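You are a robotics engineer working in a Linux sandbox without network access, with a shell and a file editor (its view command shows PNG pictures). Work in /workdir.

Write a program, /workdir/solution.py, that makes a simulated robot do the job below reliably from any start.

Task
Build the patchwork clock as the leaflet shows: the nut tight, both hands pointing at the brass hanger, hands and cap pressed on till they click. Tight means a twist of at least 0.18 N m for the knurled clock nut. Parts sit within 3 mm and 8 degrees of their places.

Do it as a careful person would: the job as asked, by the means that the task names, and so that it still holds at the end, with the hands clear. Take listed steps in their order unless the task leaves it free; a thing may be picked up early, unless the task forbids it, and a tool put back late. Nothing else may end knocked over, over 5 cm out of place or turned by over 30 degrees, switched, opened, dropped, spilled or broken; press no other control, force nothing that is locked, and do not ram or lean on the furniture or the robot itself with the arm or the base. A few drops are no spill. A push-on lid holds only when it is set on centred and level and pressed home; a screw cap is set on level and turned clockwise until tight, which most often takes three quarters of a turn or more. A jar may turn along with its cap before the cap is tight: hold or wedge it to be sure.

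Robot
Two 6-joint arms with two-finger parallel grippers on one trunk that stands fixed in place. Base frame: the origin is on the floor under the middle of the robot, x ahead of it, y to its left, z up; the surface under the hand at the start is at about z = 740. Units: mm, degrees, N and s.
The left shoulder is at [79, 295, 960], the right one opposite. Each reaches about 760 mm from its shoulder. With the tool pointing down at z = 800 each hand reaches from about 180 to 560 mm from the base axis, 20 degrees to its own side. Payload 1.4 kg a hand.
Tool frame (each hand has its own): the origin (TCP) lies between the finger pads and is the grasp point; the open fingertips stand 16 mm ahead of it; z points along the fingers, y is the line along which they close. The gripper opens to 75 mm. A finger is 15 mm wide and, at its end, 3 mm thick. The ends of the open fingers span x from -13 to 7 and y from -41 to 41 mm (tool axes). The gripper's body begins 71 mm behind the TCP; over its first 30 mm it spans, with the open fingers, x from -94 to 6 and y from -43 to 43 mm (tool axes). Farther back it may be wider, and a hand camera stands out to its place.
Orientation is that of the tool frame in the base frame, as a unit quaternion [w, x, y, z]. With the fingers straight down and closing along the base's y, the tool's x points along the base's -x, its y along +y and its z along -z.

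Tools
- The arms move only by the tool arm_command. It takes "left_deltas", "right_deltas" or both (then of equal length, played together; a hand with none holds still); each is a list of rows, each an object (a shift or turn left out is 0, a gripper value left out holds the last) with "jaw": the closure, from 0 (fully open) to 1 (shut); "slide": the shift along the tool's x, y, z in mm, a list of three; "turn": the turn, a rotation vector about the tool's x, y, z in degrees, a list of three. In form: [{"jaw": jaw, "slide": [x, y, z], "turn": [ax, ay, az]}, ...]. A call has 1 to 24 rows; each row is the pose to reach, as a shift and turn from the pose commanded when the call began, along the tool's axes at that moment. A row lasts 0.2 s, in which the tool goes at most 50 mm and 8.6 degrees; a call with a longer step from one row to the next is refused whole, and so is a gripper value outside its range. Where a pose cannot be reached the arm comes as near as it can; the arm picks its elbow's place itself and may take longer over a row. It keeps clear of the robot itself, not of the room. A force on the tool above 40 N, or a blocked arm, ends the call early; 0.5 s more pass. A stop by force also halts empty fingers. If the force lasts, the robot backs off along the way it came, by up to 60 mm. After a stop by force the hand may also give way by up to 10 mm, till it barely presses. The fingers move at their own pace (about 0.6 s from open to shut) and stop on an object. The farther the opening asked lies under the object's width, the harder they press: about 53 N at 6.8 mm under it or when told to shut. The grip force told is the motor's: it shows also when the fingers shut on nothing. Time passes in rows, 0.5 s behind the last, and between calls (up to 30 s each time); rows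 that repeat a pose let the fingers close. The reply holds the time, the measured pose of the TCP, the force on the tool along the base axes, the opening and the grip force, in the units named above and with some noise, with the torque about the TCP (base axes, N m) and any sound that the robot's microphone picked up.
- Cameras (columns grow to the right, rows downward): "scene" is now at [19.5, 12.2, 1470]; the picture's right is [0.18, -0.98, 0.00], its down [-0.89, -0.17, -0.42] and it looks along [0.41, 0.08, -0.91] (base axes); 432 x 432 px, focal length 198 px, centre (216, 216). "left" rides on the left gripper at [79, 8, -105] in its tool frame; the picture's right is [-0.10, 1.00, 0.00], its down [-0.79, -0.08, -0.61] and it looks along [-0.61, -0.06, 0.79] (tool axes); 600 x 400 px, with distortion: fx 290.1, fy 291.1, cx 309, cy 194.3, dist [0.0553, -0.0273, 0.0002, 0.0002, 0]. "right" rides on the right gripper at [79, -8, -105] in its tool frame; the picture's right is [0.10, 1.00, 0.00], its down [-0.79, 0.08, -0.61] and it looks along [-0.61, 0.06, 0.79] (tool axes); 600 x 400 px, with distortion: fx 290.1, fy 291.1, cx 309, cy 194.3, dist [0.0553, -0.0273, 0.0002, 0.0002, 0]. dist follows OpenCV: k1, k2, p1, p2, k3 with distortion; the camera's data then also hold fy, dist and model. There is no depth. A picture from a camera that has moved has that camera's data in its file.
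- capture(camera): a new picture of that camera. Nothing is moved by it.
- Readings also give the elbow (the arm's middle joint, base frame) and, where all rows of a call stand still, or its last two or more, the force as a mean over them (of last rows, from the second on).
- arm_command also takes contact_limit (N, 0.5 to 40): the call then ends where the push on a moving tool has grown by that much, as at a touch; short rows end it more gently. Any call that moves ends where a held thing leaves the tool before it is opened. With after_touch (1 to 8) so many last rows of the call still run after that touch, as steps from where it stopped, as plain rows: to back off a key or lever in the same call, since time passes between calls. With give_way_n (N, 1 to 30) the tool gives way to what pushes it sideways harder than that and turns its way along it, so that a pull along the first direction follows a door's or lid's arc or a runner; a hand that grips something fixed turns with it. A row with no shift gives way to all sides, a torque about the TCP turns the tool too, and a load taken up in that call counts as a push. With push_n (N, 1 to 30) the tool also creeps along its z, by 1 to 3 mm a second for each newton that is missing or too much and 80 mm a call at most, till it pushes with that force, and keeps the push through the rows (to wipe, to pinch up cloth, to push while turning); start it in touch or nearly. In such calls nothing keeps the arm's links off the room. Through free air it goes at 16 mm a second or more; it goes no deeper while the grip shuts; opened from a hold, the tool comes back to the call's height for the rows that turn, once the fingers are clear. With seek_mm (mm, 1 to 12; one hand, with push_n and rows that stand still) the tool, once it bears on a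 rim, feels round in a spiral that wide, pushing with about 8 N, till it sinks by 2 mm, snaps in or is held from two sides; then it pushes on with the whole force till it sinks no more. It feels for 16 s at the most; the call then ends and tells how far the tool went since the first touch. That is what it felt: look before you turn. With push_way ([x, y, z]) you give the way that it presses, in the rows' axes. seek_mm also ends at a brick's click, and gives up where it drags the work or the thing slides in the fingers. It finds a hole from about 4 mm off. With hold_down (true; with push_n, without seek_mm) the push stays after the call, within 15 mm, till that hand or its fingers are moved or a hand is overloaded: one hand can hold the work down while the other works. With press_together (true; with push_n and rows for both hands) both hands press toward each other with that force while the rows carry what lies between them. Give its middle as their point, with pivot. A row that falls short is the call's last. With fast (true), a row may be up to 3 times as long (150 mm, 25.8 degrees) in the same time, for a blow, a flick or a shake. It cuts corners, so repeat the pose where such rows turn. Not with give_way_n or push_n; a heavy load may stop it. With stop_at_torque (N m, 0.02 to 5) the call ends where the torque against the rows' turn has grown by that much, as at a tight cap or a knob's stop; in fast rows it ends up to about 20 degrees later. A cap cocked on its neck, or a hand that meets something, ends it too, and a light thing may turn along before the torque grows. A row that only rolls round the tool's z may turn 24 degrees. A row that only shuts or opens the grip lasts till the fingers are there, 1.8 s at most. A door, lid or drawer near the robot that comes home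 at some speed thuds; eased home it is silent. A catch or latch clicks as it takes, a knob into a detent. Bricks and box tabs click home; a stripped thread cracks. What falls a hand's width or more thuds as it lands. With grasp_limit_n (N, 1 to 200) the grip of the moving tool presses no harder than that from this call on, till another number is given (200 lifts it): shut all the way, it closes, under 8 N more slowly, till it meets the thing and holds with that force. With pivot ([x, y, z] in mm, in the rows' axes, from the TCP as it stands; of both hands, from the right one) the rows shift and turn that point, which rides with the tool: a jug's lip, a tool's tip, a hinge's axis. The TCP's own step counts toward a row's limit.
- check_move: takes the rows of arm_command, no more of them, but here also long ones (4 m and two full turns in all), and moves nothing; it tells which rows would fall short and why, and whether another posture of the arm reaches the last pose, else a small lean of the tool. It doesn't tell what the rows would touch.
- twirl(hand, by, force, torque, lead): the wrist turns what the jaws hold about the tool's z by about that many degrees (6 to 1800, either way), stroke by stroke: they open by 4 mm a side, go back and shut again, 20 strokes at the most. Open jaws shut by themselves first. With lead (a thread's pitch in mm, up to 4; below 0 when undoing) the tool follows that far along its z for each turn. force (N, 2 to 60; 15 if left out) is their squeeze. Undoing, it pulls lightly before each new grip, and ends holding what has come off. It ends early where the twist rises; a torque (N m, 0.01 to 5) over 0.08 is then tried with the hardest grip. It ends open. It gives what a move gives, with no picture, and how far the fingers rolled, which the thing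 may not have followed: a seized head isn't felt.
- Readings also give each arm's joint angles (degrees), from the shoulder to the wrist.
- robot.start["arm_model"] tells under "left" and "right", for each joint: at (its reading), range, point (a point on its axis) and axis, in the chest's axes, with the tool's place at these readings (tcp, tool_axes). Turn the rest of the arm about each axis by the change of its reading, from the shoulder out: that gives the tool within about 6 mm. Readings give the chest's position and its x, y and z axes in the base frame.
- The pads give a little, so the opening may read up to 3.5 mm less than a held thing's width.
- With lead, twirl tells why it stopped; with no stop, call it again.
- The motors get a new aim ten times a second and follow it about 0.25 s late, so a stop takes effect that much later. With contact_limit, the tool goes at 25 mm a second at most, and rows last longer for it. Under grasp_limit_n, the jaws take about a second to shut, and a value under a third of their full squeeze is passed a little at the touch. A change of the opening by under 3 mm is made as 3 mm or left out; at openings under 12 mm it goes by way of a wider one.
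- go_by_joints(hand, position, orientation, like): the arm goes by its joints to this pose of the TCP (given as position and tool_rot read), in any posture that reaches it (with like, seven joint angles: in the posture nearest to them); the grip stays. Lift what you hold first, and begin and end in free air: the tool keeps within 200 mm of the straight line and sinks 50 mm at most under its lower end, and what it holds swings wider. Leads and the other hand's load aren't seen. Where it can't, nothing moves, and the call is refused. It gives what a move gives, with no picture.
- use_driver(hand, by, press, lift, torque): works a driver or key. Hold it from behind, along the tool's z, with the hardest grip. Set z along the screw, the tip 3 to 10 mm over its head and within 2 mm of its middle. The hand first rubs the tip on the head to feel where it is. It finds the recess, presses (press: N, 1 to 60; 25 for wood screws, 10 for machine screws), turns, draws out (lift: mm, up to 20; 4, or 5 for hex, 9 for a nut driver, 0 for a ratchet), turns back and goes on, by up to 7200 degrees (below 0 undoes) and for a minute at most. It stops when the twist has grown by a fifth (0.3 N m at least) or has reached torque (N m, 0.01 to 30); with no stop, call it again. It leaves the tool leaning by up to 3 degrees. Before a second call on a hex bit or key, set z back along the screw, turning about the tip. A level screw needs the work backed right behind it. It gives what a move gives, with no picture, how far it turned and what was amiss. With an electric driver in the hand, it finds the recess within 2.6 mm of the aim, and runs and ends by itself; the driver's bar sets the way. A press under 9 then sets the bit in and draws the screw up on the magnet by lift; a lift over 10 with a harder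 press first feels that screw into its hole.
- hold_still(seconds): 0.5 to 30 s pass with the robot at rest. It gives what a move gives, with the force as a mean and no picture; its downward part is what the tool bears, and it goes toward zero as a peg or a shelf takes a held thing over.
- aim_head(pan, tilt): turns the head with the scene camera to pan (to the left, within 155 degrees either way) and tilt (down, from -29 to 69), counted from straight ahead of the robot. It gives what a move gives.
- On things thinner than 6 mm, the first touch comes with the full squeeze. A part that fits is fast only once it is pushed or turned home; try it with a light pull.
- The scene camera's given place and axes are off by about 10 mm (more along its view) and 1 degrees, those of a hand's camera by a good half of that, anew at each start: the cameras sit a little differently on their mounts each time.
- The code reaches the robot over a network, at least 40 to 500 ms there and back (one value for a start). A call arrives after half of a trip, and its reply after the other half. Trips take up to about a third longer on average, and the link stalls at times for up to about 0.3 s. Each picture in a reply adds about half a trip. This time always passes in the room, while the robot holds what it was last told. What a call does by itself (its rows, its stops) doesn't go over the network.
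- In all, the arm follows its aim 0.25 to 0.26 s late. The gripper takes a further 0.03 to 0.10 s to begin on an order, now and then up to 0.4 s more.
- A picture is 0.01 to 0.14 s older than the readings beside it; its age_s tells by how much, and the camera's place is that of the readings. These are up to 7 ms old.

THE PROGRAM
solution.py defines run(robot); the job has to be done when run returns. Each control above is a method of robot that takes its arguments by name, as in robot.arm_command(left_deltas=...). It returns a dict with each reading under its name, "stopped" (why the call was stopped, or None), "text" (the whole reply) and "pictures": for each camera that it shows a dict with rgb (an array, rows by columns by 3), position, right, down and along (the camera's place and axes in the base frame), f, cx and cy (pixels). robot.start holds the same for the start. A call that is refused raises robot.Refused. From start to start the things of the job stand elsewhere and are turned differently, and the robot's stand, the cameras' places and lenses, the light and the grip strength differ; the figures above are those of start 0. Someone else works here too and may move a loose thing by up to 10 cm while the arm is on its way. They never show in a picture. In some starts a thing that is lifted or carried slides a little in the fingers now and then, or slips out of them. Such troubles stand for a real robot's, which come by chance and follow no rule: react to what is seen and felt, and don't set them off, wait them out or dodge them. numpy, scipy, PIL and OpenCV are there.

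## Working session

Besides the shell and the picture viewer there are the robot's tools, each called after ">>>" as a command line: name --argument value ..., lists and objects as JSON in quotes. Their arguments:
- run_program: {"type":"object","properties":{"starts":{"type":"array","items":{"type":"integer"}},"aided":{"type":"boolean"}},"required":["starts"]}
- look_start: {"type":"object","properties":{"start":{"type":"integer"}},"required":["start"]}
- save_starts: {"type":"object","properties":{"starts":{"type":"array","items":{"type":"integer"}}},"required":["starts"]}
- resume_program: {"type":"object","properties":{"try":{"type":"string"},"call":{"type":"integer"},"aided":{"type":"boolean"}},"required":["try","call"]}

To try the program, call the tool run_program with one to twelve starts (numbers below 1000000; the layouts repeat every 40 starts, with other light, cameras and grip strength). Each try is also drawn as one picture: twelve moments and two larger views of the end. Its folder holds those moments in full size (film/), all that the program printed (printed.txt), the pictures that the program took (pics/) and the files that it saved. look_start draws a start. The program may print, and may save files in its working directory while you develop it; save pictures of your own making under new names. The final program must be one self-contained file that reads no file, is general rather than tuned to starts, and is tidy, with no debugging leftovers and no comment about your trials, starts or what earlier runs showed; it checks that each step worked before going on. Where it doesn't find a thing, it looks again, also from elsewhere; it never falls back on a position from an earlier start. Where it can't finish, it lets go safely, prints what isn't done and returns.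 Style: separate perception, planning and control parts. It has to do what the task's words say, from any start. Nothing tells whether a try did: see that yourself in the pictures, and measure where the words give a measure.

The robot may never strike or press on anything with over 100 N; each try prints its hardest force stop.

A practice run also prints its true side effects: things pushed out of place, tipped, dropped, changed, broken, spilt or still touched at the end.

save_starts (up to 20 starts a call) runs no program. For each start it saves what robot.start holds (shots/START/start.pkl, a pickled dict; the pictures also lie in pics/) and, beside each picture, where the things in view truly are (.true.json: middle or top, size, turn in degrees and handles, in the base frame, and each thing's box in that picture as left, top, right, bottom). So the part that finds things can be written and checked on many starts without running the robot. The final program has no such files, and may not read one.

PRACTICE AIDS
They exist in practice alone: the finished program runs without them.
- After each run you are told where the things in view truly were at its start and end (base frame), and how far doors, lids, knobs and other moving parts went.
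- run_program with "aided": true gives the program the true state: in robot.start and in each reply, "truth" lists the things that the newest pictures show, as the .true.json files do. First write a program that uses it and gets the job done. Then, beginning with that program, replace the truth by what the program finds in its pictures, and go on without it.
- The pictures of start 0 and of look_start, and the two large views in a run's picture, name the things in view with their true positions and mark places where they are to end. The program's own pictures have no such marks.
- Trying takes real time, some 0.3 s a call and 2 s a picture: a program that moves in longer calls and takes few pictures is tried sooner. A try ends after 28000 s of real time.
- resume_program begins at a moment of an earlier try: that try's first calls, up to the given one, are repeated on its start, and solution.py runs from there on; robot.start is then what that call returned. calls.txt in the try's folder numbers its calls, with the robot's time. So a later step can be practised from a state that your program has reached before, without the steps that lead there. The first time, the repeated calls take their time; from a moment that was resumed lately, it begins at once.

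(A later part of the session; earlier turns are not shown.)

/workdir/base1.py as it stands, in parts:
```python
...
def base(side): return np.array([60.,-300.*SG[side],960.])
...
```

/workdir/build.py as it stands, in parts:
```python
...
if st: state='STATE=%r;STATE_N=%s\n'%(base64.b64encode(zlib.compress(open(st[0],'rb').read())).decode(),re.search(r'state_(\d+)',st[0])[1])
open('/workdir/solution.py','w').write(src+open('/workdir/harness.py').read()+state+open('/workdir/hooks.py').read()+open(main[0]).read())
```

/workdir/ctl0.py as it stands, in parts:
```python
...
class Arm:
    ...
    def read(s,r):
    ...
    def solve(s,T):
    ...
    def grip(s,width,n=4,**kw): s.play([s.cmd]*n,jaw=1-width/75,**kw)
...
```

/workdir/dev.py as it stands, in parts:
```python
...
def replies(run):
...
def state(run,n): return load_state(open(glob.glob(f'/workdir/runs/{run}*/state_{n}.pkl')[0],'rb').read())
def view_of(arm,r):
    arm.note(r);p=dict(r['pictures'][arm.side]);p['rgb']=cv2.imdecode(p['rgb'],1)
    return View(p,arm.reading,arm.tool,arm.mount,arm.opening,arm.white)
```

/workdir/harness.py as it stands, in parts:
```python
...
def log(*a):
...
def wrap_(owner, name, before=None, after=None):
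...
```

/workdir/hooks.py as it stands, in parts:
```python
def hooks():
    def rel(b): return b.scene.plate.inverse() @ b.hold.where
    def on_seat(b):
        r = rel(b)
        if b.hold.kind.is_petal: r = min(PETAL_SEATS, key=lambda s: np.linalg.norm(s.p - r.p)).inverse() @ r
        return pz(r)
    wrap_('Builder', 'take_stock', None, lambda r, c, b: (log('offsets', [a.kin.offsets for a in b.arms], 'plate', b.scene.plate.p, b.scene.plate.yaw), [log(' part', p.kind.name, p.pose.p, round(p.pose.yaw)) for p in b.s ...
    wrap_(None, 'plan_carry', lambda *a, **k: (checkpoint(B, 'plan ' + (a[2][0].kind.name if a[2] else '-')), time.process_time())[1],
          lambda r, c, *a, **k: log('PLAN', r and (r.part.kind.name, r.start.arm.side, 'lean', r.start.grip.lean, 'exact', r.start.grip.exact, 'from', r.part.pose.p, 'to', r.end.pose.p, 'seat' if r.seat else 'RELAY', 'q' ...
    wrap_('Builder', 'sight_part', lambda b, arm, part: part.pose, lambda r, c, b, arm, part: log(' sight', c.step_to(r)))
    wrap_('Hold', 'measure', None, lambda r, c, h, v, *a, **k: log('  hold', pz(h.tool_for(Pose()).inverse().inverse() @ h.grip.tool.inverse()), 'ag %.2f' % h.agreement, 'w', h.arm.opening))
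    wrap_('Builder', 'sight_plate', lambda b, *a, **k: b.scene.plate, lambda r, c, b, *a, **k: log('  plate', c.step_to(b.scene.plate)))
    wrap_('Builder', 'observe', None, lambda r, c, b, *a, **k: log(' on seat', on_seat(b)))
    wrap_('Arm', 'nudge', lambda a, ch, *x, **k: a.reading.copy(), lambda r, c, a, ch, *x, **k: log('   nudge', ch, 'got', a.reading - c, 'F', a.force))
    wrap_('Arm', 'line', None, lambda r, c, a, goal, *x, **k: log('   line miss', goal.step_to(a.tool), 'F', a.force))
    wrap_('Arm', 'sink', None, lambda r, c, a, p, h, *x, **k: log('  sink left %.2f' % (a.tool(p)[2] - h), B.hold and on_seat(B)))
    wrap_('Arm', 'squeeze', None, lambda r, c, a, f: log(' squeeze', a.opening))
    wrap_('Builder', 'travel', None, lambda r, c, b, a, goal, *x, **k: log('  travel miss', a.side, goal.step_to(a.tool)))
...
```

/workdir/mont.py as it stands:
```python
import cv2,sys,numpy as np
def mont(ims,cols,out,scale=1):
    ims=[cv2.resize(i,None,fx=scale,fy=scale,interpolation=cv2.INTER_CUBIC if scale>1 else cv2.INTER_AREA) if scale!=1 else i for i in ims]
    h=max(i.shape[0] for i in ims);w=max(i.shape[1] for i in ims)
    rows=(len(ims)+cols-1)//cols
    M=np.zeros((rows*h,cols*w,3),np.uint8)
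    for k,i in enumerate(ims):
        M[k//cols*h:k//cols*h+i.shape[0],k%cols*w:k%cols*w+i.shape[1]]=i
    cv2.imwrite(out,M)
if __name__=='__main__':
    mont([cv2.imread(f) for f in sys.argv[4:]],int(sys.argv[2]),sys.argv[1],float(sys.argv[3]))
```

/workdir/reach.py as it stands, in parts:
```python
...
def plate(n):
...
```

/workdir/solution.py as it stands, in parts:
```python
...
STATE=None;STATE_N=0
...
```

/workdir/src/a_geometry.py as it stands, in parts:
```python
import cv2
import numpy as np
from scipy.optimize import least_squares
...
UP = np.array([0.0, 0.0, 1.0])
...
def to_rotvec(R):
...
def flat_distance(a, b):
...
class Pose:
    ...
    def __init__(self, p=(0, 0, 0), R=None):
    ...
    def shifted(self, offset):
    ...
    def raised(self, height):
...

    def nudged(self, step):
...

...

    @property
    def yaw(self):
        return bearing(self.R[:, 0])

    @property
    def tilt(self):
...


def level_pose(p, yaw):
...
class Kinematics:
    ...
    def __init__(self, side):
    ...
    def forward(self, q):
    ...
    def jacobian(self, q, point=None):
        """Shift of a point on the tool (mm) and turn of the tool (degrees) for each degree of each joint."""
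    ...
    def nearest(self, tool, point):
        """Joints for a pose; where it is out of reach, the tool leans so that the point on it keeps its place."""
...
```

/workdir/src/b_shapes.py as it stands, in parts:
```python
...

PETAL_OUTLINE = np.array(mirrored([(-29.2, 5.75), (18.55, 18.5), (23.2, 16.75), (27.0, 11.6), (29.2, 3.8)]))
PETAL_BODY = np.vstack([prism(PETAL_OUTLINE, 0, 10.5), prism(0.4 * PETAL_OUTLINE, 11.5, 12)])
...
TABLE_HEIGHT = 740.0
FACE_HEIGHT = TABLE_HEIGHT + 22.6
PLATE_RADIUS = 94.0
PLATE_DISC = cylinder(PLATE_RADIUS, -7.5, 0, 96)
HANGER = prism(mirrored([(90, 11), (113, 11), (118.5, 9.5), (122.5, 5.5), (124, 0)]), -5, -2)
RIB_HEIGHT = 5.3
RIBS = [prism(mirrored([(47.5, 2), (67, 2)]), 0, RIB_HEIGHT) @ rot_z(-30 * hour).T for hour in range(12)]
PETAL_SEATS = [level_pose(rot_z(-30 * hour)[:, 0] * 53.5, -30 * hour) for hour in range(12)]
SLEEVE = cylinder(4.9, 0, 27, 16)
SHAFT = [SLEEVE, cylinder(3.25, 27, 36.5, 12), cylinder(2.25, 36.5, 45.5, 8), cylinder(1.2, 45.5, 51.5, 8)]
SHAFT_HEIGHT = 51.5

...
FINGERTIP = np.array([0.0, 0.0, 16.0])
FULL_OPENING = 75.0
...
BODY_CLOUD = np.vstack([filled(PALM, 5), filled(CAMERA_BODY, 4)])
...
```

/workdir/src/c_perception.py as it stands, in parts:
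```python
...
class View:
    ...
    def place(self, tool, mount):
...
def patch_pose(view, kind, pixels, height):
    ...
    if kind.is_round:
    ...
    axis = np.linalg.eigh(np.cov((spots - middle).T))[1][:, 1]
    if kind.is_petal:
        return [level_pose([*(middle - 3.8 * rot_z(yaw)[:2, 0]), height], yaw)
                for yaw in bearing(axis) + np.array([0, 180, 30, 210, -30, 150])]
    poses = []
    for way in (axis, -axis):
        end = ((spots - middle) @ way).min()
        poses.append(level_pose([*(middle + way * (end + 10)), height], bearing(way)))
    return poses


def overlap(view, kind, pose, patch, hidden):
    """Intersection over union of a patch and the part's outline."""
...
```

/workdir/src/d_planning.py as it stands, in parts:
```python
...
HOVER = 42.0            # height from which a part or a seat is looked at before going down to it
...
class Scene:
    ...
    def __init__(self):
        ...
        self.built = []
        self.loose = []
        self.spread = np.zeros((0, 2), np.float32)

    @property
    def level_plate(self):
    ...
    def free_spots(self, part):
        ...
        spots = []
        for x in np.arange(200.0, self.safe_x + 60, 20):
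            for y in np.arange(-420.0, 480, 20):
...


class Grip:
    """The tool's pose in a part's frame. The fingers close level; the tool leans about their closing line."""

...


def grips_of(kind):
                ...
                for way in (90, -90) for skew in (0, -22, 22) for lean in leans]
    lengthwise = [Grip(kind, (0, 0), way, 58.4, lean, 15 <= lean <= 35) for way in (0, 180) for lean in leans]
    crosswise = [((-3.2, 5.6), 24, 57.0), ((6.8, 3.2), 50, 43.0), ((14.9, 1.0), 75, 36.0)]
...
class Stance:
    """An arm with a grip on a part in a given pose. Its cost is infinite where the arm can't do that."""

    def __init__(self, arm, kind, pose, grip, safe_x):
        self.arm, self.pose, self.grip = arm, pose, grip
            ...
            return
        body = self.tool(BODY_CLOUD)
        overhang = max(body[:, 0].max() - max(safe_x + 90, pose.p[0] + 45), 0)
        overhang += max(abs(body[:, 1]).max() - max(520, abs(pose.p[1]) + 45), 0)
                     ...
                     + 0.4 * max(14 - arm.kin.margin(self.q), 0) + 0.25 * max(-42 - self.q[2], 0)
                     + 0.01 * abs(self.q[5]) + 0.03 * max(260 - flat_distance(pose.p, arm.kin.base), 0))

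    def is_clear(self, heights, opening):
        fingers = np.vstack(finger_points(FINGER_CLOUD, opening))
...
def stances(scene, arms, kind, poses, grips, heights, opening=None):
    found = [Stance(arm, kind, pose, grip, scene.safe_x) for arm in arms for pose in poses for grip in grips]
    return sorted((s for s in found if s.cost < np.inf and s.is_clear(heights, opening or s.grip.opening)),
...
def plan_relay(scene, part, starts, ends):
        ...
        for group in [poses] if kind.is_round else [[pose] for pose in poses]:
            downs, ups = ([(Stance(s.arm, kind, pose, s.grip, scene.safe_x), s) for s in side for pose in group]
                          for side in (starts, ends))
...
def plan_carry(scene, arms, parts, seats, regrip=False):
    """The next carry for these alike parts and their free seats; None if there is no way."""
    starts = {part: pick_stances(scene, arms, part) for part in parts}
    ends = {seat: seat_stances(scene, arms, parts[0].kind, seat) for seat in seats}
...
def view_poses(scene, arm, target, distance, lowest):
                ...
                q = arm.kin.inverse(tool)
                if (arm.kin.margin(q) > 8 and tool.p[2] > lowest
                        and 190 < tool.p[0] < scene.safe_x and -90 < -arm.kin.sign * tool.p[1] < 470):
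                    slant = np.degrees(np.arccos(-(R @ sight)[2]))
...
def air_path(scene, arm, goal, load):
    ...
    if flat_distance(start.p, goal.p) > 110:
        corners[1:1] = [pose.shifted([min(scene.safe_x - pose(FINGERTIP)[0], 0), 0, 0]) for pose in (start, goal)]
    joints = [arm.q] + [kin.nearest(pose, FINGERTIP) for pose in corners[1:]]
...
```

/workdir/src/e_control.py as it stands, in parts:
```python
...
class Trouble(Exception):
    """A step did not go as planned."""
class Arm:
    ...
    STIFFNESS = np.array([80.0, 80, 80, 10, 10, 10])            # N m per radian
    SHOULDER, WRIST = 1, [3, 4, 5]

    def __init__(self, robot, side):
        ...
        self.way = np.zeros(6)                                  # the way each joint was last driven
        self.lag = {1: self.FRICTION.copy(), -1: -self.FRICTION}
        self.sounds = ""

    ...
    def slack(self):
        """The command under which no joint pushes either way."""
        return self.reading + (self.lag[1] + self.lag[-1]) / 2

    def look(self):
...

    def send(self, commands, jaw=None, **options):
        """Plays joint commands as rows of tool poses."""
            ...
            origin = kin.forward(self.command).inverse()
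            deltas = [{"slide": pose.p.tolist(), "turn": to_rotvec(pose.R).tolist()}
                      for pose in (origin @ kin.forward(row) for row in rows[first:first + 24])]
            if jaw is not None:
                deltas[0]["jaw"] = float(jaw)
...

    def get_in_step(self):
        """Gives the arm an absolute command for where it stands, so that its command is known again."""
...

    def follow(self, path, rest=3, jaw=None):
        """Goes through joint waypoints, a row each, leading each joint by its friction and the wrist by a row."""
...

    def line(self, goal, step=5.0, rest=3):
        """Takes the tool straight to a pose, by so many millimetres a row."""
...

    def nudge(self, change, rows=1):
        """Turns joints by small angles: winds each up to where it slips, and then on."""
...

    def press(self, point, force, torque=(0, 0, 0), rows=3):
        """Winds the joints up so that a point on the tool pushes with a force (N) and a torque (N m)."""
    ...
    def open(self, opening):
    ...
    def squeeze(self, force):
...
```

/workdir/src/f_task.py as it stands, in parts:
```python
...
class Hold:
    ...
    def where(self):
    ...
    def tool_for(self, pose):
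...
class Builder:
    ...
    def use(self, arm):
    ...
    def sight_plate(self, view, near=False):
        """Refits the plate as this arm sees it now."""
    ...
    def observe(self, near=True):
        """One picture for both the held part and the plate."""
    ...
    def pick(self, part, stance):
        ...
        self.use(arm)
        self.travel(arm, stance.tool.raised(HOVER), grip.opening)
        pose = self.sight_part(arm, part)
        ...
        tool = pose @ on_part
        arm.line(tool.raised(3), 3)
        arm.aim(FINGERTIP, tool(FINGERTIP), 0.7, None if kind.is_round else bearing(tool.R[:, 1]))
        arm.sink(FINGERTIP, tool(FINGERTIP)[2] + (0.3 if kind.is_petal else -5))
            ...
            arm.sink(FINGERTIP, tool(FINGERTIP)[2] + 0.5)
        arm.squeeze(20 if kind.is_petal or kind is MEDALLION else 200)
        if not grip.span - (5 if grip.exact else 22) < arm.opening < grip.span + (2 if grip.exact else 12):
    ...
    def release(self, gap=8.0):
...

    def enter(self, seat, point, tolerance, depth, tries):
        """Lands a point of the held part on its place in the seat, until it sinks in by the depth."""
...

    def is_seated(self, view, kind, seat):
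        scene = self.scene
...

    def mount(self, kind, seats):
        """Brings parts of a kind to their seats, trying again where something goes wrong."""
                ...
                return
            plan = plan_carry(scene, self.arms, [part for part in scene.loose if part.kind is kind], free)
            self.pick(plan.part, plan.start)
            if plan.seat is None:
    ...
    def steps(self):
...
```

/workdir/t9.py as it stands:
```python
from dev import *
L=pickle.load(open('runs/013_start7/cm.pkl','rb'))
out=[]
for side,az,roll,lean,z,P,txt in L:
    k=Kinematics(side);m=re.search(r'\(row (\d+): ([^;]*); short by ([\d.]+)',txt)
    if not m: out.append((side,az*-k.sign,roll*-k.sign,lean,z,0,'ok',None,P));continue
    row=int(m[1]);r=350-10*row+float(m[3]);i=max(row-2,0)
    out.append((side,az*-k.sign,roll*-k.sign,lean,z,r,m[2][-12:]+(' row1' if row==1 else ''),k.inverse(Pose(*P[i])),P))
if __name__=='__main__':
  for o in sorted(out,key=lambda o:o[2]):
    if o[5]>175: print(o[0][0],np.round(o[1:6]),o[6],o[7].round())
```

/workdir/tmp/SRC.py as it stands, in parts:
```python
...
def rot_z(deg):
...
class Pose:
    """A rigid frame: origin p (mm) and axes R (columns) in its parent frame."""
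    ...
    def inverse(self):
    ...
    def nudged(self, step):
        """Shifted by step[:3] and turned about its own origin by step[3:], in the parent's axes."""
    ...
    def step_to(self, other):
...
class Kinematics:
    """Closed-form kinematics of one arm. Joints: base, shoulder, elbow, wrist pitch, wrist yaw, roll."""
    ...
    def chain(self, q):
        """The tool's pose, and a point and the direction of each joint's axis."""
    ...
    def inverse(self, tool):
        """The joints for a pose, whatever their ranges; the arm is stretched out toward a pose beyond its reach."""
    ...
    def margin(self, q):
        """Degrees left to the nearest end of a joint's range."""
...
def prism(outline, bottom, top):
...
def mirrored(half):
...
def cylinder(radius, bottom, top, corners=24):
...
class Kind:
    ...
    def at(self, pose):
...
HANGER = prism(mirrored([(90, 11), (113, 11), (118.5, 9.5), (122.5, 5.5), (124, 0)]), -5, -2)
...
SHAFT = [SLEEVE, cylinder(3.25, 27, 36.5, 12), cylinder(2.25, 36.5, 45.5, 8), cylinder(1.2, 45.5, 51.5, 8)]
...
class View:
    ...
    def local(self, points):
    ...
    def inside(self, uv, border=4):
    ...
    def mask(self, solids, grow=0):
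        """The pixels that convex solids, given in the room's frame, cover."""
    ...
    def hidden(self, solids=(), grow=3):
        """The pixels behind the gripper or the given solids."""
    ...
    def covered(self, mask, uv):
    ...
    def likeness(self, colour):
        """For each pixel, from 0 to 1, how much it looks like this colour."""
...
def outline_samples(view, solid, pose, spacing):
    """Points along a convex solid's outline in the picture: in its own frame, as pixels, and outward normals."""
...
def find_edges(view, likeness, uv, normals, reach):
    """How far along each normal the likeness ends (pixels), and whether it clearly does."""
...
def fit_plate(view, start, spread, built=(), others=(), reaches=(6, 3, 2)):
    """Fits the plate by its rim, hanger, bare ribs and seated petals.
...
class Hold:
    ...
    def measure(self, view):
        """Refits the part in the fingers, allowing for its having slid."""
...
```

```bash
cd /workdir && cat > t10.py <<'EOF'
from t9 import *
from scipy.optimize import least_squares
D=[]
for side,az,roll,lean,z,r,why,q,P in out:
    if 'body' not in why or 'row1' in why: continue
    k=Kinematics(side);p0,Rm=P[0];u=(p0-k.base)*[1,1,0];u/=np.linalg.norm(u)
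    T=Pose(np.r_[k.base[:2],z]+u*r,Rm);q=k.inverse(T);tool,Pp,A=k.chain(q);m=np.array([1,-k.sign,1])
    if k.margin(q)<1: continue
    D.append((T,m,Pp,q,(r,az,roll,lean)))
def dist(x,T,m,Pp):
    bx,by,bz,rc,rf,rp,rb,rw,cx,cz,ptop=x
    def box(p): return np.linalg.norm(np.maximum(np.c_[p[:,0]-bx,abs(p[:,1])-by,p[:,2]-bz],0),axis=1).min()
    def col(p): return np.hypot(np.hypot(p[:,0]-60,p[:,1]-300),np.maximum(p[:,2]-ptop,0)).min()
    cam=T([[cx,0,cz]])*m;fin=T([[0,-38,16],[0,38,16],[0,38,-60],[0,-38,-60],[-80,38,-70],[-80,-38,-70]])*m;palm=T([[-44,-45,-85],[-44,45,-85],[-44,0,-85]])*m
    wr=np.array([Pp[3],Pp[4]])*m
    return np.array([box(cam)-rc,box(fin)-rf,box(palm)-rp,col(cam)-rb,col(np.r_[wr,T([[-44,0,-85]])*m])-rw])
x0=np.array([145,400,825,45,25,45,90,140,85,-112,990.])
r=least_squares(lambda x:np.r_[[dist(x,*d[:3]).min() for d in D],(x-x0)/15],x0,loss='soft_l1',f_scale=4);print(r.x)
E=[(dist(r.x,*d[:3]),d) for d in D];print(np.percentile([e[0].min() for e in E],[0,10,50,90,100]),np.bincount([e[0].argmin() for e in E]))
for e,d in sorted(E,key=lambda e:-e[0].min())[:40]: print(e.round(),np.round(d[4]),d[3].round(),(d[0].p*d[1]).round())
EOF
python t10.py
```

```text
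[135.81 409.89 810.88  41.11  55.24  64.22  67.18 143.93 109.4  -99.78 928.21]
[-16.12  -9.19  -0.17   8.29  22.55] [33 72  3 25 15]
[131.  23.  29. 176.  68.] [210.  25.  88.  14.] [ 26.   5.  58.  26.  14. -87.] [250. 390. 786.]
[ 77.  32. 116.  19.  63.] [198.  39.  23.  26.] [ 34. -28.  58.  37.  12. -25.] [214. 424. 887.]
[26. 23. 71. 16. 31.] [176. -31.  27.  20.] [ 33. -19.  68.  23. -10.  28.] [211. 210. 821.]
[104.  18. 119.  88.  14.] [138. -47.  68.  20.] [-53. -33.  55.  62.  19. -72.] [153. 198. 898.]
[15. 13. 50. 12. 49.] [181.  40. -22.  12.] [39. -3. 65. 17. -4. 21.] [199. 416. 792.]
[16. 12. 79. 34. 43.] [229. -51.  19.  38.] [-59. -27.  69.  13.  16. -22.] [205. 123. 857.]
[10. 20. 50. 60. 28.] [238.  40.  28.  38.] [ 29.  -8.  73.  -6.  23. -32.] [244. 452. 805.]
[ 31.  49. 104.   9.  30.] [206.  62.  16.  39.] [ 54. -39.  70.  23.  15. -20.] [156. 482. 876.]
[23.  9. 37. 91. 27.] [180. -14. -58.  25.] [  6. -10.  69.  20.  22. -64.] [234. 256. 799.]
[  9.  17.  33. 126.  38.] [198.  -5.  66.  37.] [ 24.   4.  66.  16. -37.  84.] [257. 282. 780.]
[116.   9. 110.  58.  12.] [129.  53. -55.  11.] [-49. -32.  57.  58.   9. -51.] [137. 403. 891.]
[ 71.   9.  67. 102.  68.] [219.  46.  50.  27.] [-38. -10.  59.  26. -23.  56.] [213. 457. 835.]
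[12.  9. 43. 62. 69.] [229.  47.  29.  20.] [ 45.   6.  62.   4.  10. -30.] [217. 466. 775.]
[ 8. 14. 35. 67. 20.] [207.  24.  40.  36.] [-10.  -7.  75.  -0. -28.  48.] [249. 385. 790.]
[ 8. 59. 87. 61. 39.] [266.  31.  14.  39.] [-26.  -7.  70. -11. -12.  15.] [288. 436. 814.]
[ 29.   8.  37. 154.  32.] [176.  -7.  86.  37.] [ -28.    3.   60.   40.   36. -111.] [235. 279. 804.]
[118.   8. 107.  17.  18.] [128.  42.  34.  10.] [ 45. -31.  57.  56.   5. -30.] [156. 385. 890.]
[ 8. 11. 47. 42. 21.] [174.  14.  39.  22.] [  9. -17.  71.  19.  15. -42.] [229. 343. 808.]
[ 73.   8.  35. 110.  95.] [221.  41.  53.   6.] [-46.  11.  53.  22.  -5.  48.] [226. 446. 780.]
[132.   7.  18. 228.  85.] [ 228.   45. -103.   29.] [ 55.  17.  48.  37. -27. 115.] [221. 461. 776.]
[108.   9. 107.  94.   7.] [135.  25. -73.  16.] [ 26. -32.  57.  60. -15.  74.] [182. 357. 887.]
[121.   7.  18. 210.  84.] [230.  48. -97.  13.] [ 47.  12.  54.  25. -13.  96.] [215. 470. 773.]
[ 97.   7.  22. 177.  96.] [232.  53. -82.   3.] [45. 17. 53. 19. -3. 74.] [199. 486. 761.]
[137.   6.  13. 223.  90.] [233.  53. -97.  32.] [ -65.   20.   47.   34.   30. -112.] [201. 485. 768.]
[57.  6. 81.  9. 62.] [189.  55.  18.  15.] [-55. -15.  60.  31.  -5.  18.] [169. 454. 842.]
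[ 83.   6.  47. 170.  51.] [194.  30. -91.  17.] [ 32.  -3.  58.  35. -17.  93.] [228. 396. 810.]
[86. 22. 97.  6. 70.] [179.  19.  16.   5.] [-21.  -8.  53.  40.  -1.  13.] [230. 357. 850.]
[166.   5.  48. 204.  58.] [206.  38. 105.  15.] [-38.  -1.  54.  42. -14. 106.] [222. 427. 821.]
[114.   5.  22. 173.  44.] [188.  22.  91.  33.] [   6.   10.   59.   32.   31. -110.] [235. 370. 777.]
[  5.  20.  36. 112.  55.] [191. -12.  65.   9.] [ -8.  10.  64.  12.   8. -60.] [247. 260. 758.]
[61. 36. 95.  5. 66.] [179.   4.  17.   8.] [  5.  -7.  57.  33.   2. -15.] [239. 311. 829.]
[  5.  43.  71. 107.  43.] [207.  -4.  56.  37.] [-22. -10.  65.  23.  35. -69.] [266. 284. 821.]
[47.  5. 86. 56. 39.] [192.  40.  40.  33.] [ 27. -29.  65.  32.  26. -48.] [206. 424. 864.]
[ 5. 34. 73.  8. 39.] [195. -24.  17.  21.] [-26. -11.  69.  12.   7. -18.] [237. 219. 803.]
[134.   5.   8. 219.  89.] [232.  55. -95.  34.] [ 68.  22.  48.  32. -32. 112.] [193. 490. 760.]
[  4.  39.  61. 122.  65.] [215. -13.  60.  20.] [-17.   5.  61.  14.  18. -62.] [269. 250. 778.]
[  4.  20.  37. 234. 120.] [266. -47.  96.   4.] [-40.  23.  47.  20.   4. -89.] [242. 106. 751.]
[ 4. 14. 56. 86. 24.] [177. -29.  56.  29.] [ 41. -17.  68.  28. -27.  66.] [215. 215. 821.]
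[32.  8. 70.  5.  4.] [147.  20. -29.  23.] [ 25. -34.  72.  33. -13.  32.] [198. 350. 835.]
[ 73.  21. 113.  55.   4.] [137. -17.  52.  28.] [-33. -40.  61.  57.  26. -65.] [191. 260. 890.]
```

```bash
cd /workdir && cat > sf.py <<'EOF'
from dev import *
def undist(view,uv):
    m=np.array([[view.fx,0,view.cx],[0,view.fy,view.cy],[0,0,1]])
    return cv2.undistortPointsIter(np.asarray(uv,float).reshape(-1,1,2),m,view.dist,None,None,(3,30,1e-8)).reshape(-1,2)*view.fx
def sdist(view,solid,flat):
    X=view.local(solid);f=X[:,:2]/X[:,2:]*view.fx
    h=f[cv2.convexHull(f.astype(np.float32),returnPoints=False,clockwise=False).ravel()]
    t=np.roll(h,-1,0)-h;ln=np.linalg.norm(t,axis=1);ok=ln>1e-3;n=np.c_[t[:,1],-t[:,0]][ok]/ln[ok,None]
    return ((flat[:,None]-h[ok])*n).sum(2).max(1)
def edges(view,solid,pose,like,hidden,spacing=2.5,reach=2):
    p,uv,nm=outline_samples(view,solid,pose,spacing);k=view.inside(uv)&~view.covered(hidden,uv)
    if not k.any(): return np.zeros((0,2))
    s,c=find_edges(view,like,uv[k],nm[k],reach);e=(uv[k]+nm[k]*s[:,None])[c]
    return undist(view,e) if len(e) else np.zeros((0,2))
EOF
cat > t11.py <<'EOF'
from sf import *
from scipy.sparse import lil_matrix
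R=replies('010');b=state('010',66);V=[]
for n,r in R.items():
    if r['name']=='capture' and (36<n<=66 or n in (81,83,222)):
        arm=[a for a in b.arms if a.side in r['pictures']][0];v=view_of(arm,r);oth=[]
        if n>66:
            h=state('010',79).hold;h.arm=arm;h.measure(v);oth=h.kind.at(h.where)
        f=fit_plate(v,b.scene.plate,[8,8,8,2,2,2],(),oth,(10,5,3,2))
        if f.agreement>.7 and f.visible>.4: V.append((n,v,f.pose,oth))
def model(x):
    ri,ro,hw,H,c,bv,th,sl=x
    rib=np.vstack([prism(mirrored([(ri,hw),(ro,hw)]),0,H-c),prism(mirrored([(ri+c,hw-c),(ro-c,hw-c)]),H,H)])
    return [rib@rot_z(-30*h).T for h in range(12)]+[np.vstack([cylinder(94,-th+bv,-bv,180),cylinder(94-bv,-th,0,180)]),cylinder(sl,0,27,32)]
x=np.array([47.5,67,2,6,.8,.8,8,4.9]);poses=[v[2] for v in V];e=0
for it in range(2):
    E=[]
    for (n,v,_,oth),P in zip(V,poses):
        S=model(x);hid=v.hidden([P(s) for s in SHAFT]+oth);L={c:v.likeness(c) for c in ('dark','wood')}
        E.append([edges(v,s,P,L['dark'],hid,1.5) for s in S[:12]]+[edges(v,S[12],P,L['wood'],hid|v.mask([P(HANGER)],3),4)])
    def res(z):
        S=model(z[:8]);o=[]
        for i,((n,v,_,oth),P,Es) in enumerate(zip(V,poses,E)):
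            Q=P.nudged(z[10+6*i:16+6*i])
            o+= [sdist(v,Q(s),ee)-(z[8] if j<12 else z[9]) for j,(s,ee) in enumerate(zip(S,Es)) if len(ee)]
        return np.r_[np.concatenate(o),(z[:8]-x)*.05]
    r=least_squares(res,np.r_[x,0,0,np.zeros(6*len(V))],loss='cauchy',f_scale=.3,max_nfev=12,diff_step=None);x=r.x[:8]
    poses=[P.nudged(r.x[10+6*i:16+6*i]) for i,P in enumerate(poses)];print(r.x[:10],np.median(abs(r.fun)))
for (n,v,P0,_),P in zip(V,poses): print(n,round(np.linalg.norm(P.p-v.camera.p)),P0.step_to(P))
EOF
time python t11.py
```

```text
[47.36 66.88  2.06  5.54  0.25  0.94  7.75  4.9  -0.1   0.01] 0.10191320343336376
[47.37 66.89  2.05  5.53  0.24  0.89  7.69  4.9  -0.1   0.01] 0.10132825408052348
38 510 [-0.3  -1.12  1.32  0.15 -0.15 -0.03]
40 503 [-0.02 -1.47  1.12  0.15 -0.07 -0.04]
42 507 [-0.63 -0.84  1.34  0.18 -0.12  0.02]
45 260 [-0.2  -0.19  0.57  0.15 -0.2  -0.01]
48 509 [-0.87 -0.77  1.12  0.08 -0.15 -0.01]
50 424 [-0.67 -0.14  0.97  0.08 -0.15  0.03]
55 419 [-0.52 -0.07  0.96  0.02 -0.25  0.01]
57 415 [-0.18  0.09  0.63 -0.17 -0.23 -0.  ]
60 424 [-0.7   0.15  0.85 -0.02 -0.23  0.01]
62 261 [-0.18  0.12  0.69 -0.11 -0.18  0.01]
64 425 [-0.7   0.73  1.03 -0.08 -0.13  0.03]
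66 510 [-0.68  0.85  0.86 -0.12 -0.13 -0.03]
81 185 [-0.05  0.19  0.33 -0.2  -0.03  0.02]
83 169 [-0.04  0.17  0.26 -0.18  0.01  0.01]
222 167 [-0.04  0.18  0.27 -0.17  0.01  0.01]
real	0m45.690s
user	0m48.282s
sys	0m0.376s
```

```bash
cd /workdir && python - <<'EOF'
import re
def sub(f,a,b,cnt=1):
    s=open(f).read();assert a in s,(f,a);open(f,'w').write(s.replace(a,b,cnt))
def between(f,a,b,new):
    s=open(f).read();i=s.index(a);j=s.index(b,i) if b else len(s);open(f,'w').write(s[:i]+new+s[j:])
open('ed.py','w').write('''def sub(f,a,b,cnt=1):
    s=open(f).read();assert a in s,(f,a);open(f,'w').write(s.replace(a,b,cnt))
def between(f,a,b,new):
    s=open(f).read();i=s.index(a);j=s.index(b,i) if b else len(s);open(f,'w').write(s[:i]+new+s[j:])
A,B,C,D,E,F=['/workdir/src/'+n for n in ('a_geometry.py','b_shapes.py','c_perception.py','d_planning.py','e_control.py','f_task.py')]
''')
from ed import *
sub(B,"[(-29.2, 5.75), (18.55, 18.5), (23.2, 16.75), (27.0, 11.6), (29.2, 3.8)]","[(-29.45, 5.8), (18.7, 18.65), (23.4, 16.9), (27.2, 11.7), (29.45, 3.8)]")
sub(B,"TABLE_HEIGHT + 22.6","TABLE_HEIGHT + 23.5")
sub(B,"PLATE_DISC = cylinder(PLATE_RADIUS, -7.5, 0, 96)","PLATE_DISC = np.vstack([cylinder(PLATE_RADIUS, -6.8, -0.9, 96), cylinder(PLATE_RADIUS - 0.9, -7.7, 0, 96)])")
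sub(B,"(124, 0)]), -5, -2)","(124, 0)]), -5.5, -2.5)")
sub(B,"RIB_HEIGHT = 5.3\nRIBS = [prism(mirrored([(47.5, 2), (67, 2)]), 0, RIB_HEIGHT)","RIB_HEIGHT = 6.0\nRIBS = [prism(mirrored([(47.45, 2), (66.8, 2)]), 0, 5.4)")
sub(B,"[SLEEVE, cylinder(3.25, 27, 36.5, 12), cylinder(2.25, 36.5, 45.5, 8), cylinder(1.2, 45.5, 51.5, 8)]\nSHAFT_HEIGHT = 51.5","[SLEEVE, cylinder(3.25, 26.5, 36, 12), cylinder(2.25, 36, 45, 8), cylinder(1.2, 45, 50.5, 8)]\nSHAFT_HEIGHT = 50.5")
sub(B,"cylinder(4.9, 0, 27, 16)","cylinder(4.9, 0, 26.5, 16)")
sub(D,"way, 58.4, lean","way, 58.9, lean")
# body model
sub(D,"class Grip:",'''def body_clearance(kin, q):
    """Roughly how far the hand is from being held off by the robot's platform or the foot of its own arm."""
    tool, joints, _ = kin.chain(q)
    camera, fingers = tool([[109, 0, -100]]), tool([[x, y, z] for x, z in ((0, 16), (0, -60), (-80, -70)) for y in (-38, 38)])

    def from_platform(points):
        return np.linalg.norm(np.maximum(abs(points) - [136, 410, 811], 0), axis=1).min()

    def from_foot(points):
        return np.hypot(np.linalg.norm((points - kin.base)[:, :2], axis=1), np.maximum(points[:, 2] - 928, 0)).min()
    return min(from_platform(camera) - 41, from_platform(fingers) - 55, from_foot(camera) - 67,
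               from_foot(np.vstack([joints[3:5], tool([-44, 0, -85])])) - 144)


class Grip:''')
sub(D,"def __init__(self, arm, kind, pose, grip, safe_x):","def __init__(self, scene, arm, kind, pose, grip):")
sub(D,'''        body = self.tool(BODY_CLOUD)
        overhang = max(body[:, 0].max() - max(safe_x + 90''','''        self.cramp = max(30 - body_clearance(arm.kin, self.q), 0)
        if self.cramp > 55 or any(arm is other.arm and np.linalg.norm(self.tool.step_to(other.tool)) < 2
                                  for other in scene.blocked):
            return
        body = self.tool(BODY_CLOUD)
        overhang = max(body[:, 0].max() - max(scene.safe_x + 90''')
sub(D,"+ 0.01 * abs(self.q[5]) + 0.03 * max(260 - flat_distance(pose.p, arm.kin.base), 0))","+ 0.01 * abs(self.q[5]) + 0.01 * self.cramp ** 2)")
sub(D,"Stance(arm, kind, pose, grip, scene.safe_x)","Stance(scene, arm, kind, pose, grip)")
sub(D,"Stance(s.arm, kind, pose, s.grip, scene.safe_x)","Stance(scene, s.arm, kind, pose, s.grip)")
sub(D,"        self.loose = []\n","        self.loose = []\n        self.blocked = []                               # stances that the robot's body is in the way of\n")
sub(D,"np.arange(200.0, self.safe_x + 60, 20)","np.arange(250.0, self.safe_x + 60, 20)")
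sub(D,"if (arm.kin.margin(q) > 8 and tool.p[2] > lowest\n","if (arm.kin.margin(q) > 8 and tool.p[2] > lowest and body_clearance(arm.kin, q) > 30\n")
sub(D,"corners[1:1] = [pose.shifted([min(scene.safe_x - pose(FINGERTIP)[0], 0), 0, 0]) for pose in (start, goal)]",
 "corners[1:1] = [pose.shifted([np.clip(x, 300, scene.safe_x) - x, 0, 0])\n                        for pose, x in ((pose, pose(FINGERTIP)[0]) for pose in (start, goal))]")
sub(D,"    starts = {part: pick_stances","    if not parts:\n        return None\n    starts = {part: pick_stances")
# control
between(E,"    def follow(","    def line(",'''    def lead(self, path):
        """Commands, a row for each joint waypoint, that lead each joint by its friction and the wrist by a row."""
        at, command, commands = self.reading, self.command, []
        for goal in np.array(path) - self.kin.offsets:
            moves = abs(goal - at) > 0.08
            self.way = np.where(moves, np.sign(goal - at), self.way)
            at = np.where(moves, goal, at)
            command = np.where(moves, goal + self.lag[0] + self.way * self.lag[1], command)
            commands.append(command)
        commands = np.array(commands[:1] + commands)
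        commands[0, :3] = self.command[:3]
        commands[:-1, 3:] = commands[1:, 3:]
        return list(commands)

    def learn(self, lag, before, gain):
        """Corrects a joint's lag, as its bias and its friction, by how far it now trails its command."""
        driven = (self.reading - before) * self.way > 0.15
        error = driven * np.clip(self.command - self.reading - lag[0] - self.way * lag[1], -0.5, 0.5)
        lag += gain / 2 * np.array([error, self.way * error])

    def follow(self, path, rest=3, jaw=None):
        before, commands = self.reading, self.lead(path)
        self.send(commands + commands[-1:] * rest, jaw)
        if rest >= 3:
            self.learn(self.lag, before, 0.3)

''')
sub(E,"        self.lag = {1: self.FRICTION.copy(), -1: -self.FRICTION}\n","        self.lag = np.array([np.zeros(6), self.FRICTION])       # after a steady move\n        self.step_lag = self.lag - [[0], [0.14]]                # after a short step\n")
sub(E,"self.reading + (self.lag[1] + self.lag[-1]) / 2","self.reading + self.lag[0]")
between(E,"    def nudge(","    def press(",'''    def approach(self, q, retreat):
        """Backs the tool off by about the given shift and steps onto the joints q, every joint from a set side."""
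        J = self.kin.jacobian(q)
        wanted = np.linalg.solve(J, np.r_[-np.asarray(retreat), 0, 0, 0])
        signs = np.array(list(itertools.product((-1, 1), (1,), *[(-1, 1)] * 4)))
        travels = signs * np.maximum(signs * wanted, self.LEAST_STEP)
        travel = travels[np.linalg.norm((travels - wanted) @ J.T, axis=1).argmin()]
        commands = self.lead([q - travel])
        self.way = np.sign(travel)
        goal = q - self.kin.offsets
        self.send(commands + [goal + self.step_lag[0] + self.way * self.step_lag[1]] * 4)
        self.learn(self.step_lag, goal - 3 * travel, 0.45)

    def miss(self, point, place):
        """By how much a point on the tool would miss a place if the shoulder alone lowered it."""
        here = self.tool(point)
        way = self.kin.jacobian(self.q, here)[:3, self.SHOULDER]
        return flat_distance(here + way * (place[2] - here[2]) / way[2], place)

    def poise(self, point, tool, gap, tolerance, retreat=4 * UP):
        """Hovers by a gap over a pose, so that the shoulder alone will land a point on the tool as it lies there."""
        q = self.kin.nearest(tool, point)
        q[self.SHOULDER] += gap / self.kin.jacobian(q, tool(point))[2, self.SHOULDER]
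        for _ in range(8):
            self.approach(q, retreat)
            if self.miss(point, tool(point)) < tolerance:
                return

    def sink(self, point, height):
        """Lowers a point on the tool to a height, or against what stops it, by the shoulder alone."""
        here, start = self.tool(point), self.command.copy()
        if self.way[self.SHOULDER] != 1:
            self.way[self.SHOULDER] = 1
            start[self.SHOULDER] = (self.reading + self.step_lag.sum(0))[self.SHOULDER]
        goal = start.copy()
        goal[self.SHOULDER] += (height - here[2]) / self.kin.jacobian(self.q, here)[2, self.SHOULDER]
        self.send(list(np.linspace(start, goal, int(abs(height - here[2]) / 3) + 2)[1:]) + [goal] * 2)

''')
sub(E,"    SHOULDER, WRIST = 1, [3, 4, 5]\n","    LEAST_STEP = np.array([0.2, 0.4, 0.4, 0.5, 0.4, 0.4])       # the least by which each is sure to break loose\n    SHOULDER = 1\n")
sub(E,"    def get_in_step(self):",'''    def can_reach(self, tools, opening):
        """Asks the robot whether its body leaves the way clear to these poses, coming from farther out."""
        origin = self.kin.forward(self.command).inverse()
        way = [Pose([340, tools[0].p[1], 900], tools[0].R), *tools]
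        rows = [self.row(origin @ self.kin.forward(self.kin.inverse(tool) - self.kin.offsets)) for tool in way]
        rows[0]["jaw"] = 1 - opening / FULL_OPENING
        return "robot's body" not in self.robot.check_move(**{self.side + "_deltas": rows})["text"]

    def get_in_step(self):''')
sub(E,'''            deltas = [{"slide": pose.p.tolist(), "turn": to_rotvec(pose.R).tolist()}
                      for pose in (origin @ kin.forward(row) for row in rows[first:first + 24])]
''','''            deltas = [self.row(origin @ kin.forward(row)) for row in rows[first:first + 24]]
''')
sub(E,"    def send(self,",'''    @staticmethod
    def row(change):
        return {"slide": change.p.tolist(), "turn": to_rotvec(change.R).tolist()}

    def send(self,''')
sub(A,"import cv2\n","import itertools\n\nimport cv2\n")
# task
between(F,"        arm.line(tool.raised(3), 3)\n","        arm.squeeze(",'''        if kind.is_petal:
            arm.line(tool.raised(4), 3, 0)
            for _ in range(4):
                arm.approach(arm.kin.nearest(tool, FINGERTIP), 4 * UP)
                if np.linalg.norm(arm.tool(FINGERTIP) - tool(FINGERTIP)) < 1.3:
                    break
        else:
            arm.line(tool.raised(6), 3, 0)
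            arm.poise(FINGERTIP, tool, 2.5, 0.9)
            arm.sink(FINGERTIP, tool(FINGERTIP)[2] - 5)
''')
between(F,"    def enter(","    def is_seated(",'''    def enter(self, mouth, point, tolerance, retreat):
        """Taps a point of the held part onto its place in the mouth of its seat, until it sinks in."""
        hold, arm, scene = self.hold, self.hold.arm, self.scene
        for attempt in range(9):
            offset = 1.3 * tolerance * np.sqrt(max(attempt - 1, 0)) * rot_z(137.5 * attempt)[:, 0]
            for _ in range(4):
                arm.poise(hold.pose(point), hold.tool_for((scene.plate @ mouth).shifted(offset)), 2.0, tolerance, retreat)
                self.observe()
                goal = (scene.plate @ mouth)(point) + offset
                if arm.miss(hold.pose(point), goal) < 1.4 * tolerance:
                    break
            arm.sink(hold.pose(point), goal[2] - 5)
            if hold.where(point)[2] < goal[2] - 1.6:
                return
            self.observe()
            if hold.where(point)[2] < (scene.plate @ mouth)(point)[2] - 1.6:
                return
        raise Trouble(f"the {hold.kind.name} does not go in")

    def fit_petal(self, seat, stance):
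        hold, arm, scene = self.hold, self.hold.arm, self.scene
        held_seat = scene.level_plate.inverse() @ stance.pose
        self.travel(arm, hold.tool_for(stance.pose.raised(HOVER - 10)))
        self.observe(near=False)
        slot = np.array([-6.8 if held_seat.tilt > 1 else 3.7, 0, 0])
        mouth = held_seat.raised(RIB_HEIGHT - held_seat(slot)[2])
        neighbours = [other for kind, other in scene.built if flat_distance(other.p, seat.p) < 30]
        aside = sum((seat.p - other.p) / 22 + seat.R[:, 0] for other in neighbours) + 4 * UP
        arm.line(hold.tool_for(scene.plate @ mouth.shifted(aside).raised(5)))
        self.observe()
        self.enter(mouth, slot, 0.45, scene.plate.R @ aside)
        arm.line(arm.tool.raised(-(scene.plate.inverse() @ hold.where)(slot)[2] - 2), 1.5, 1)
        self.release(6)
        view = arm.look()
        scene.built.append((hold.kind, seat))
        self.sight_plate(view, near=True)
        if not self.is_seated(view, hold.kind, seat):
            scene.built.pop()
            raise Trouble(f"the {hold.kind.name} does not sit on its rib")

''')
sub(F,"            plan = plan_carry(scene, self.arms, [part for part in scene.loose if part.kind is kind], free)\n","            plan = self.plan(kind, free)\n")
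sub(F,"    def mount(",'''    def plan(self, kind, seats):
        """The best next carry that the robot's own body is not in the way of."""
        scene = self.scene
        while True:
            plan = plan_carry(scene, self.arms, [part for part in scene.loose if part.kind is kind], seats)
            if plan is None:
                raise Trouble(f"the {kind.name} is out of reach")
            self.use(plan.start.arm)
            blocked = [s for s in (plan.start, plan.end) if s.cramp
                       and not s.arm.can_reach([s.hover, s.tool.raised(18), s.tool.shifted([-4, 0, -3])], s.grip.opening)]
            if not blocked:
                return plan
            scene.blocked += blocked

    def mount(''')
sub(F,"self.travel(arm, stance.tool.raised(HOVER), grip.opening)","self.travel(arm, stance.hover, grip.opening)")
sub(D,"    def is_clear(","    @property\n    def hover(self):\n        return self.tool.shifted([min(self.cramp, 25), 0, HOVER])\n\n    def is_clear(")
sub('hooks.py',"    wrap_('Arm', 'nudge'","    wrap_('Arm', 'can_reach', None, lambda r, c, *a, **k: log('  can_reach', r))\n    wrap_('Arm', 'miss', None, lambda r, c, a, *x, **k: log('   miss %.2f' % r))\n    wrap_('Arm', 'approach', None, lambda r, c, a, q, *x, **k: log('   approach', a.kin.forward(q).step_to(a.tool)[:3], a.way.astype(int)))\n    wrap_('Arm', 'nudge'")
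sub('hooks.py',"'exact', r.start.grip.exact,","'exact', r.start.grip.exact, 'cramp %.0f' % r.start.cramp,")
sub('hooks.py',"lambda r, c, b, *a, **k: log(' on seat', on_seat(b)))","lambda r, c, b, *a, **k: log(' on seat', on_seat(b), true_rel(b)))")
sub('hooks.py',"    wrap_('Builder', 'take_stock'",'''    def true_rel(b):
        T = getattr(SPY, 'truth', None) or []
        P = [t for t in T if 'plate' in t['name']]
        if not P: return ''
        y = P[0]['yaw'] + 90; P = level_pose([*(np.array(P[0]['centre'][:2]) - 15 * rot_z(y)[:2, 0]), 764], y)
        t = min(T, key=lambda t: np.linalg.norm(np.array(t['centre']) - b.hold.where.p) + 99 * (b.hold.kind.name.split()[0] not in t['name']))
        r = P.inverse() @ level_pose(np.array(t['centre']) - UP * t['size'][2] / 2, t['yaw'] + 90)
        if b.hold.kind.is_hand: r = r @ Pose([-(b.hold.kind.radius - 9) / 2, 0, 0])
        if b.hold.kind.is_petal: r = min(PETAL_SEATS, key=lambda s: np.linalg.norm(s.p - r.p)).inverse() @ r
        return f'TRUE {r.p.round(1)} {r.yaw:.0f} tilt {t["tilt"]}'
    wrap_('Builder', 'take_stock\'''')
EOF
cat > main_all.py <<'EOF'
def main(b):
    for i,(name, step) in enumerate(b.steps()):
        if i==0 and STATE: continue
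        step()
EOF
./build.py && python -c "import solution"
```

```text
(no output)
```

>>> run_program --starts '[7]' --aided true

```text
start 7: the program ran to its end; ended at 237 s after 117 calls; force stops 0; side effects: none; picture: runs/014_start7/film.png
truly, at the start (base frame, mm): clock back plate middle [395.0, 75.0, 777.0], turned -90.0 degrees; red fabric petal middle [364.0, 242.0, 746.0], turned 121.0 degrees; yellow fabric petal middle [265.0, 241.0, 746.0], turned 11.0 degrees; green fabric petal middle [308.0, -185.0, 746.0], turned -2.0 degrees; blue fabric petal middle [214.0, 539.0, 746.0], turned -158.0 degrees; purple fabric petal middle [196.0, 109.0, 746.0], turned 51.0 degrees; pink fabric petal middle [557.0, -175.0, 746.0], turned 39.0 degrees; red fabric petal middle [211.0, 321.0, 746.0], turned -95.0 degrees; yellow fabric petal middle [456.0, -434.0, 746.0], turned -57.0 degrees; green fabric petal middle [435.0, 480.0, 746.0], turned 29.0 degrees; blue fabric petal middle [291.0, -73.0, 746.0], turned -45.0 degrees; purple fabric petal middle [575.0, -289.0, 746.0], turned 53.0 degrees; pink fabric petal middle [255.0, 430.0, 746.0], turned -141.0 degrees; centre medallion middle [413.0, 385.0, 744.0], turned -135.0 degrees; knurled clock nut middle [319.0, 345.0, 744.0], turned -4.0 degrees; short hour hand middle [230.0, -236.0, 743.0], turned -57.0 degrees
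truly, at the end (base frame, mm): clock back plate middle [395.0, 75.0, 777.0], turned -90.0 degrees; red fabric petal middle [326.0, 75.0, 770.0], turned 90.0 degrees; yellow fabric petal middle [265.0, 241.0, 746.0], turned 11.0 degrees; green fabric petal middle [308.0, -185.0, 746.0], turned -2.0 degrees; purple fabric petal middle [196.0, 109.0, 746.0], turned 51.0 degrees; pink fabric petal middle [557.0, -175.0, 746.0], turned 39.0 degrees; red fabric petal middle [211.0, 321.0, 746.0], turned -95.0 degrees; yellow fabric petal middle [456.0, -434.0, 746.0], turned -57.0 degrees; blue fabric petal middle [291.0, -73.0, 746.0], turned -45.0 degrees; purple fabric petal middle [575.0, -289.0, 746.0], turned 53.0 degrees; pink fabric petal middle [255.0, 430.0, 746.0], turned -141.0 degrees; centre medallion middle [413.0, 385.0, 744.0], turned -135.0 degrees; knurled clock nut middle [319.0, 345.0, 744.0], turned -4.0 degrees; short hour hand middle [230.0, -236.0, 743.0], turned -57.0 degrees; long minute hand middle [311.0, -327.0, 743.0], turned 115.0 degrees; clock shaft cap middle [348.0, -253.0, 745.0], turned 38.0 degrees
Traceback (most recent call last):
  File "solution.py", line 1685, in run
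    main(B)
    ~~~~^^^
  File "solution.py", line 1694, in main
    step()
    ~~~~^^
  File "solution.py", line 1558, in <lambda>
    yield f"the {kind.name}s", lambda: self.mount(kind, PETAL_SEATS[hour::6])
                                       ~~~~~~~~~~^^^^^^^^^^^^^^^^^^^^^^^^^^^^
  File "solution.py", line 1547, in mount
    plan = self.plan(kind, free)
  File "solution.py", line 1532, in plan
    raise Trouble(f"the {kind.name} is out of reach")
<run_path>.Trouble: the red petal is out of reach

calls 117 clock 228.5 cpu 28
```

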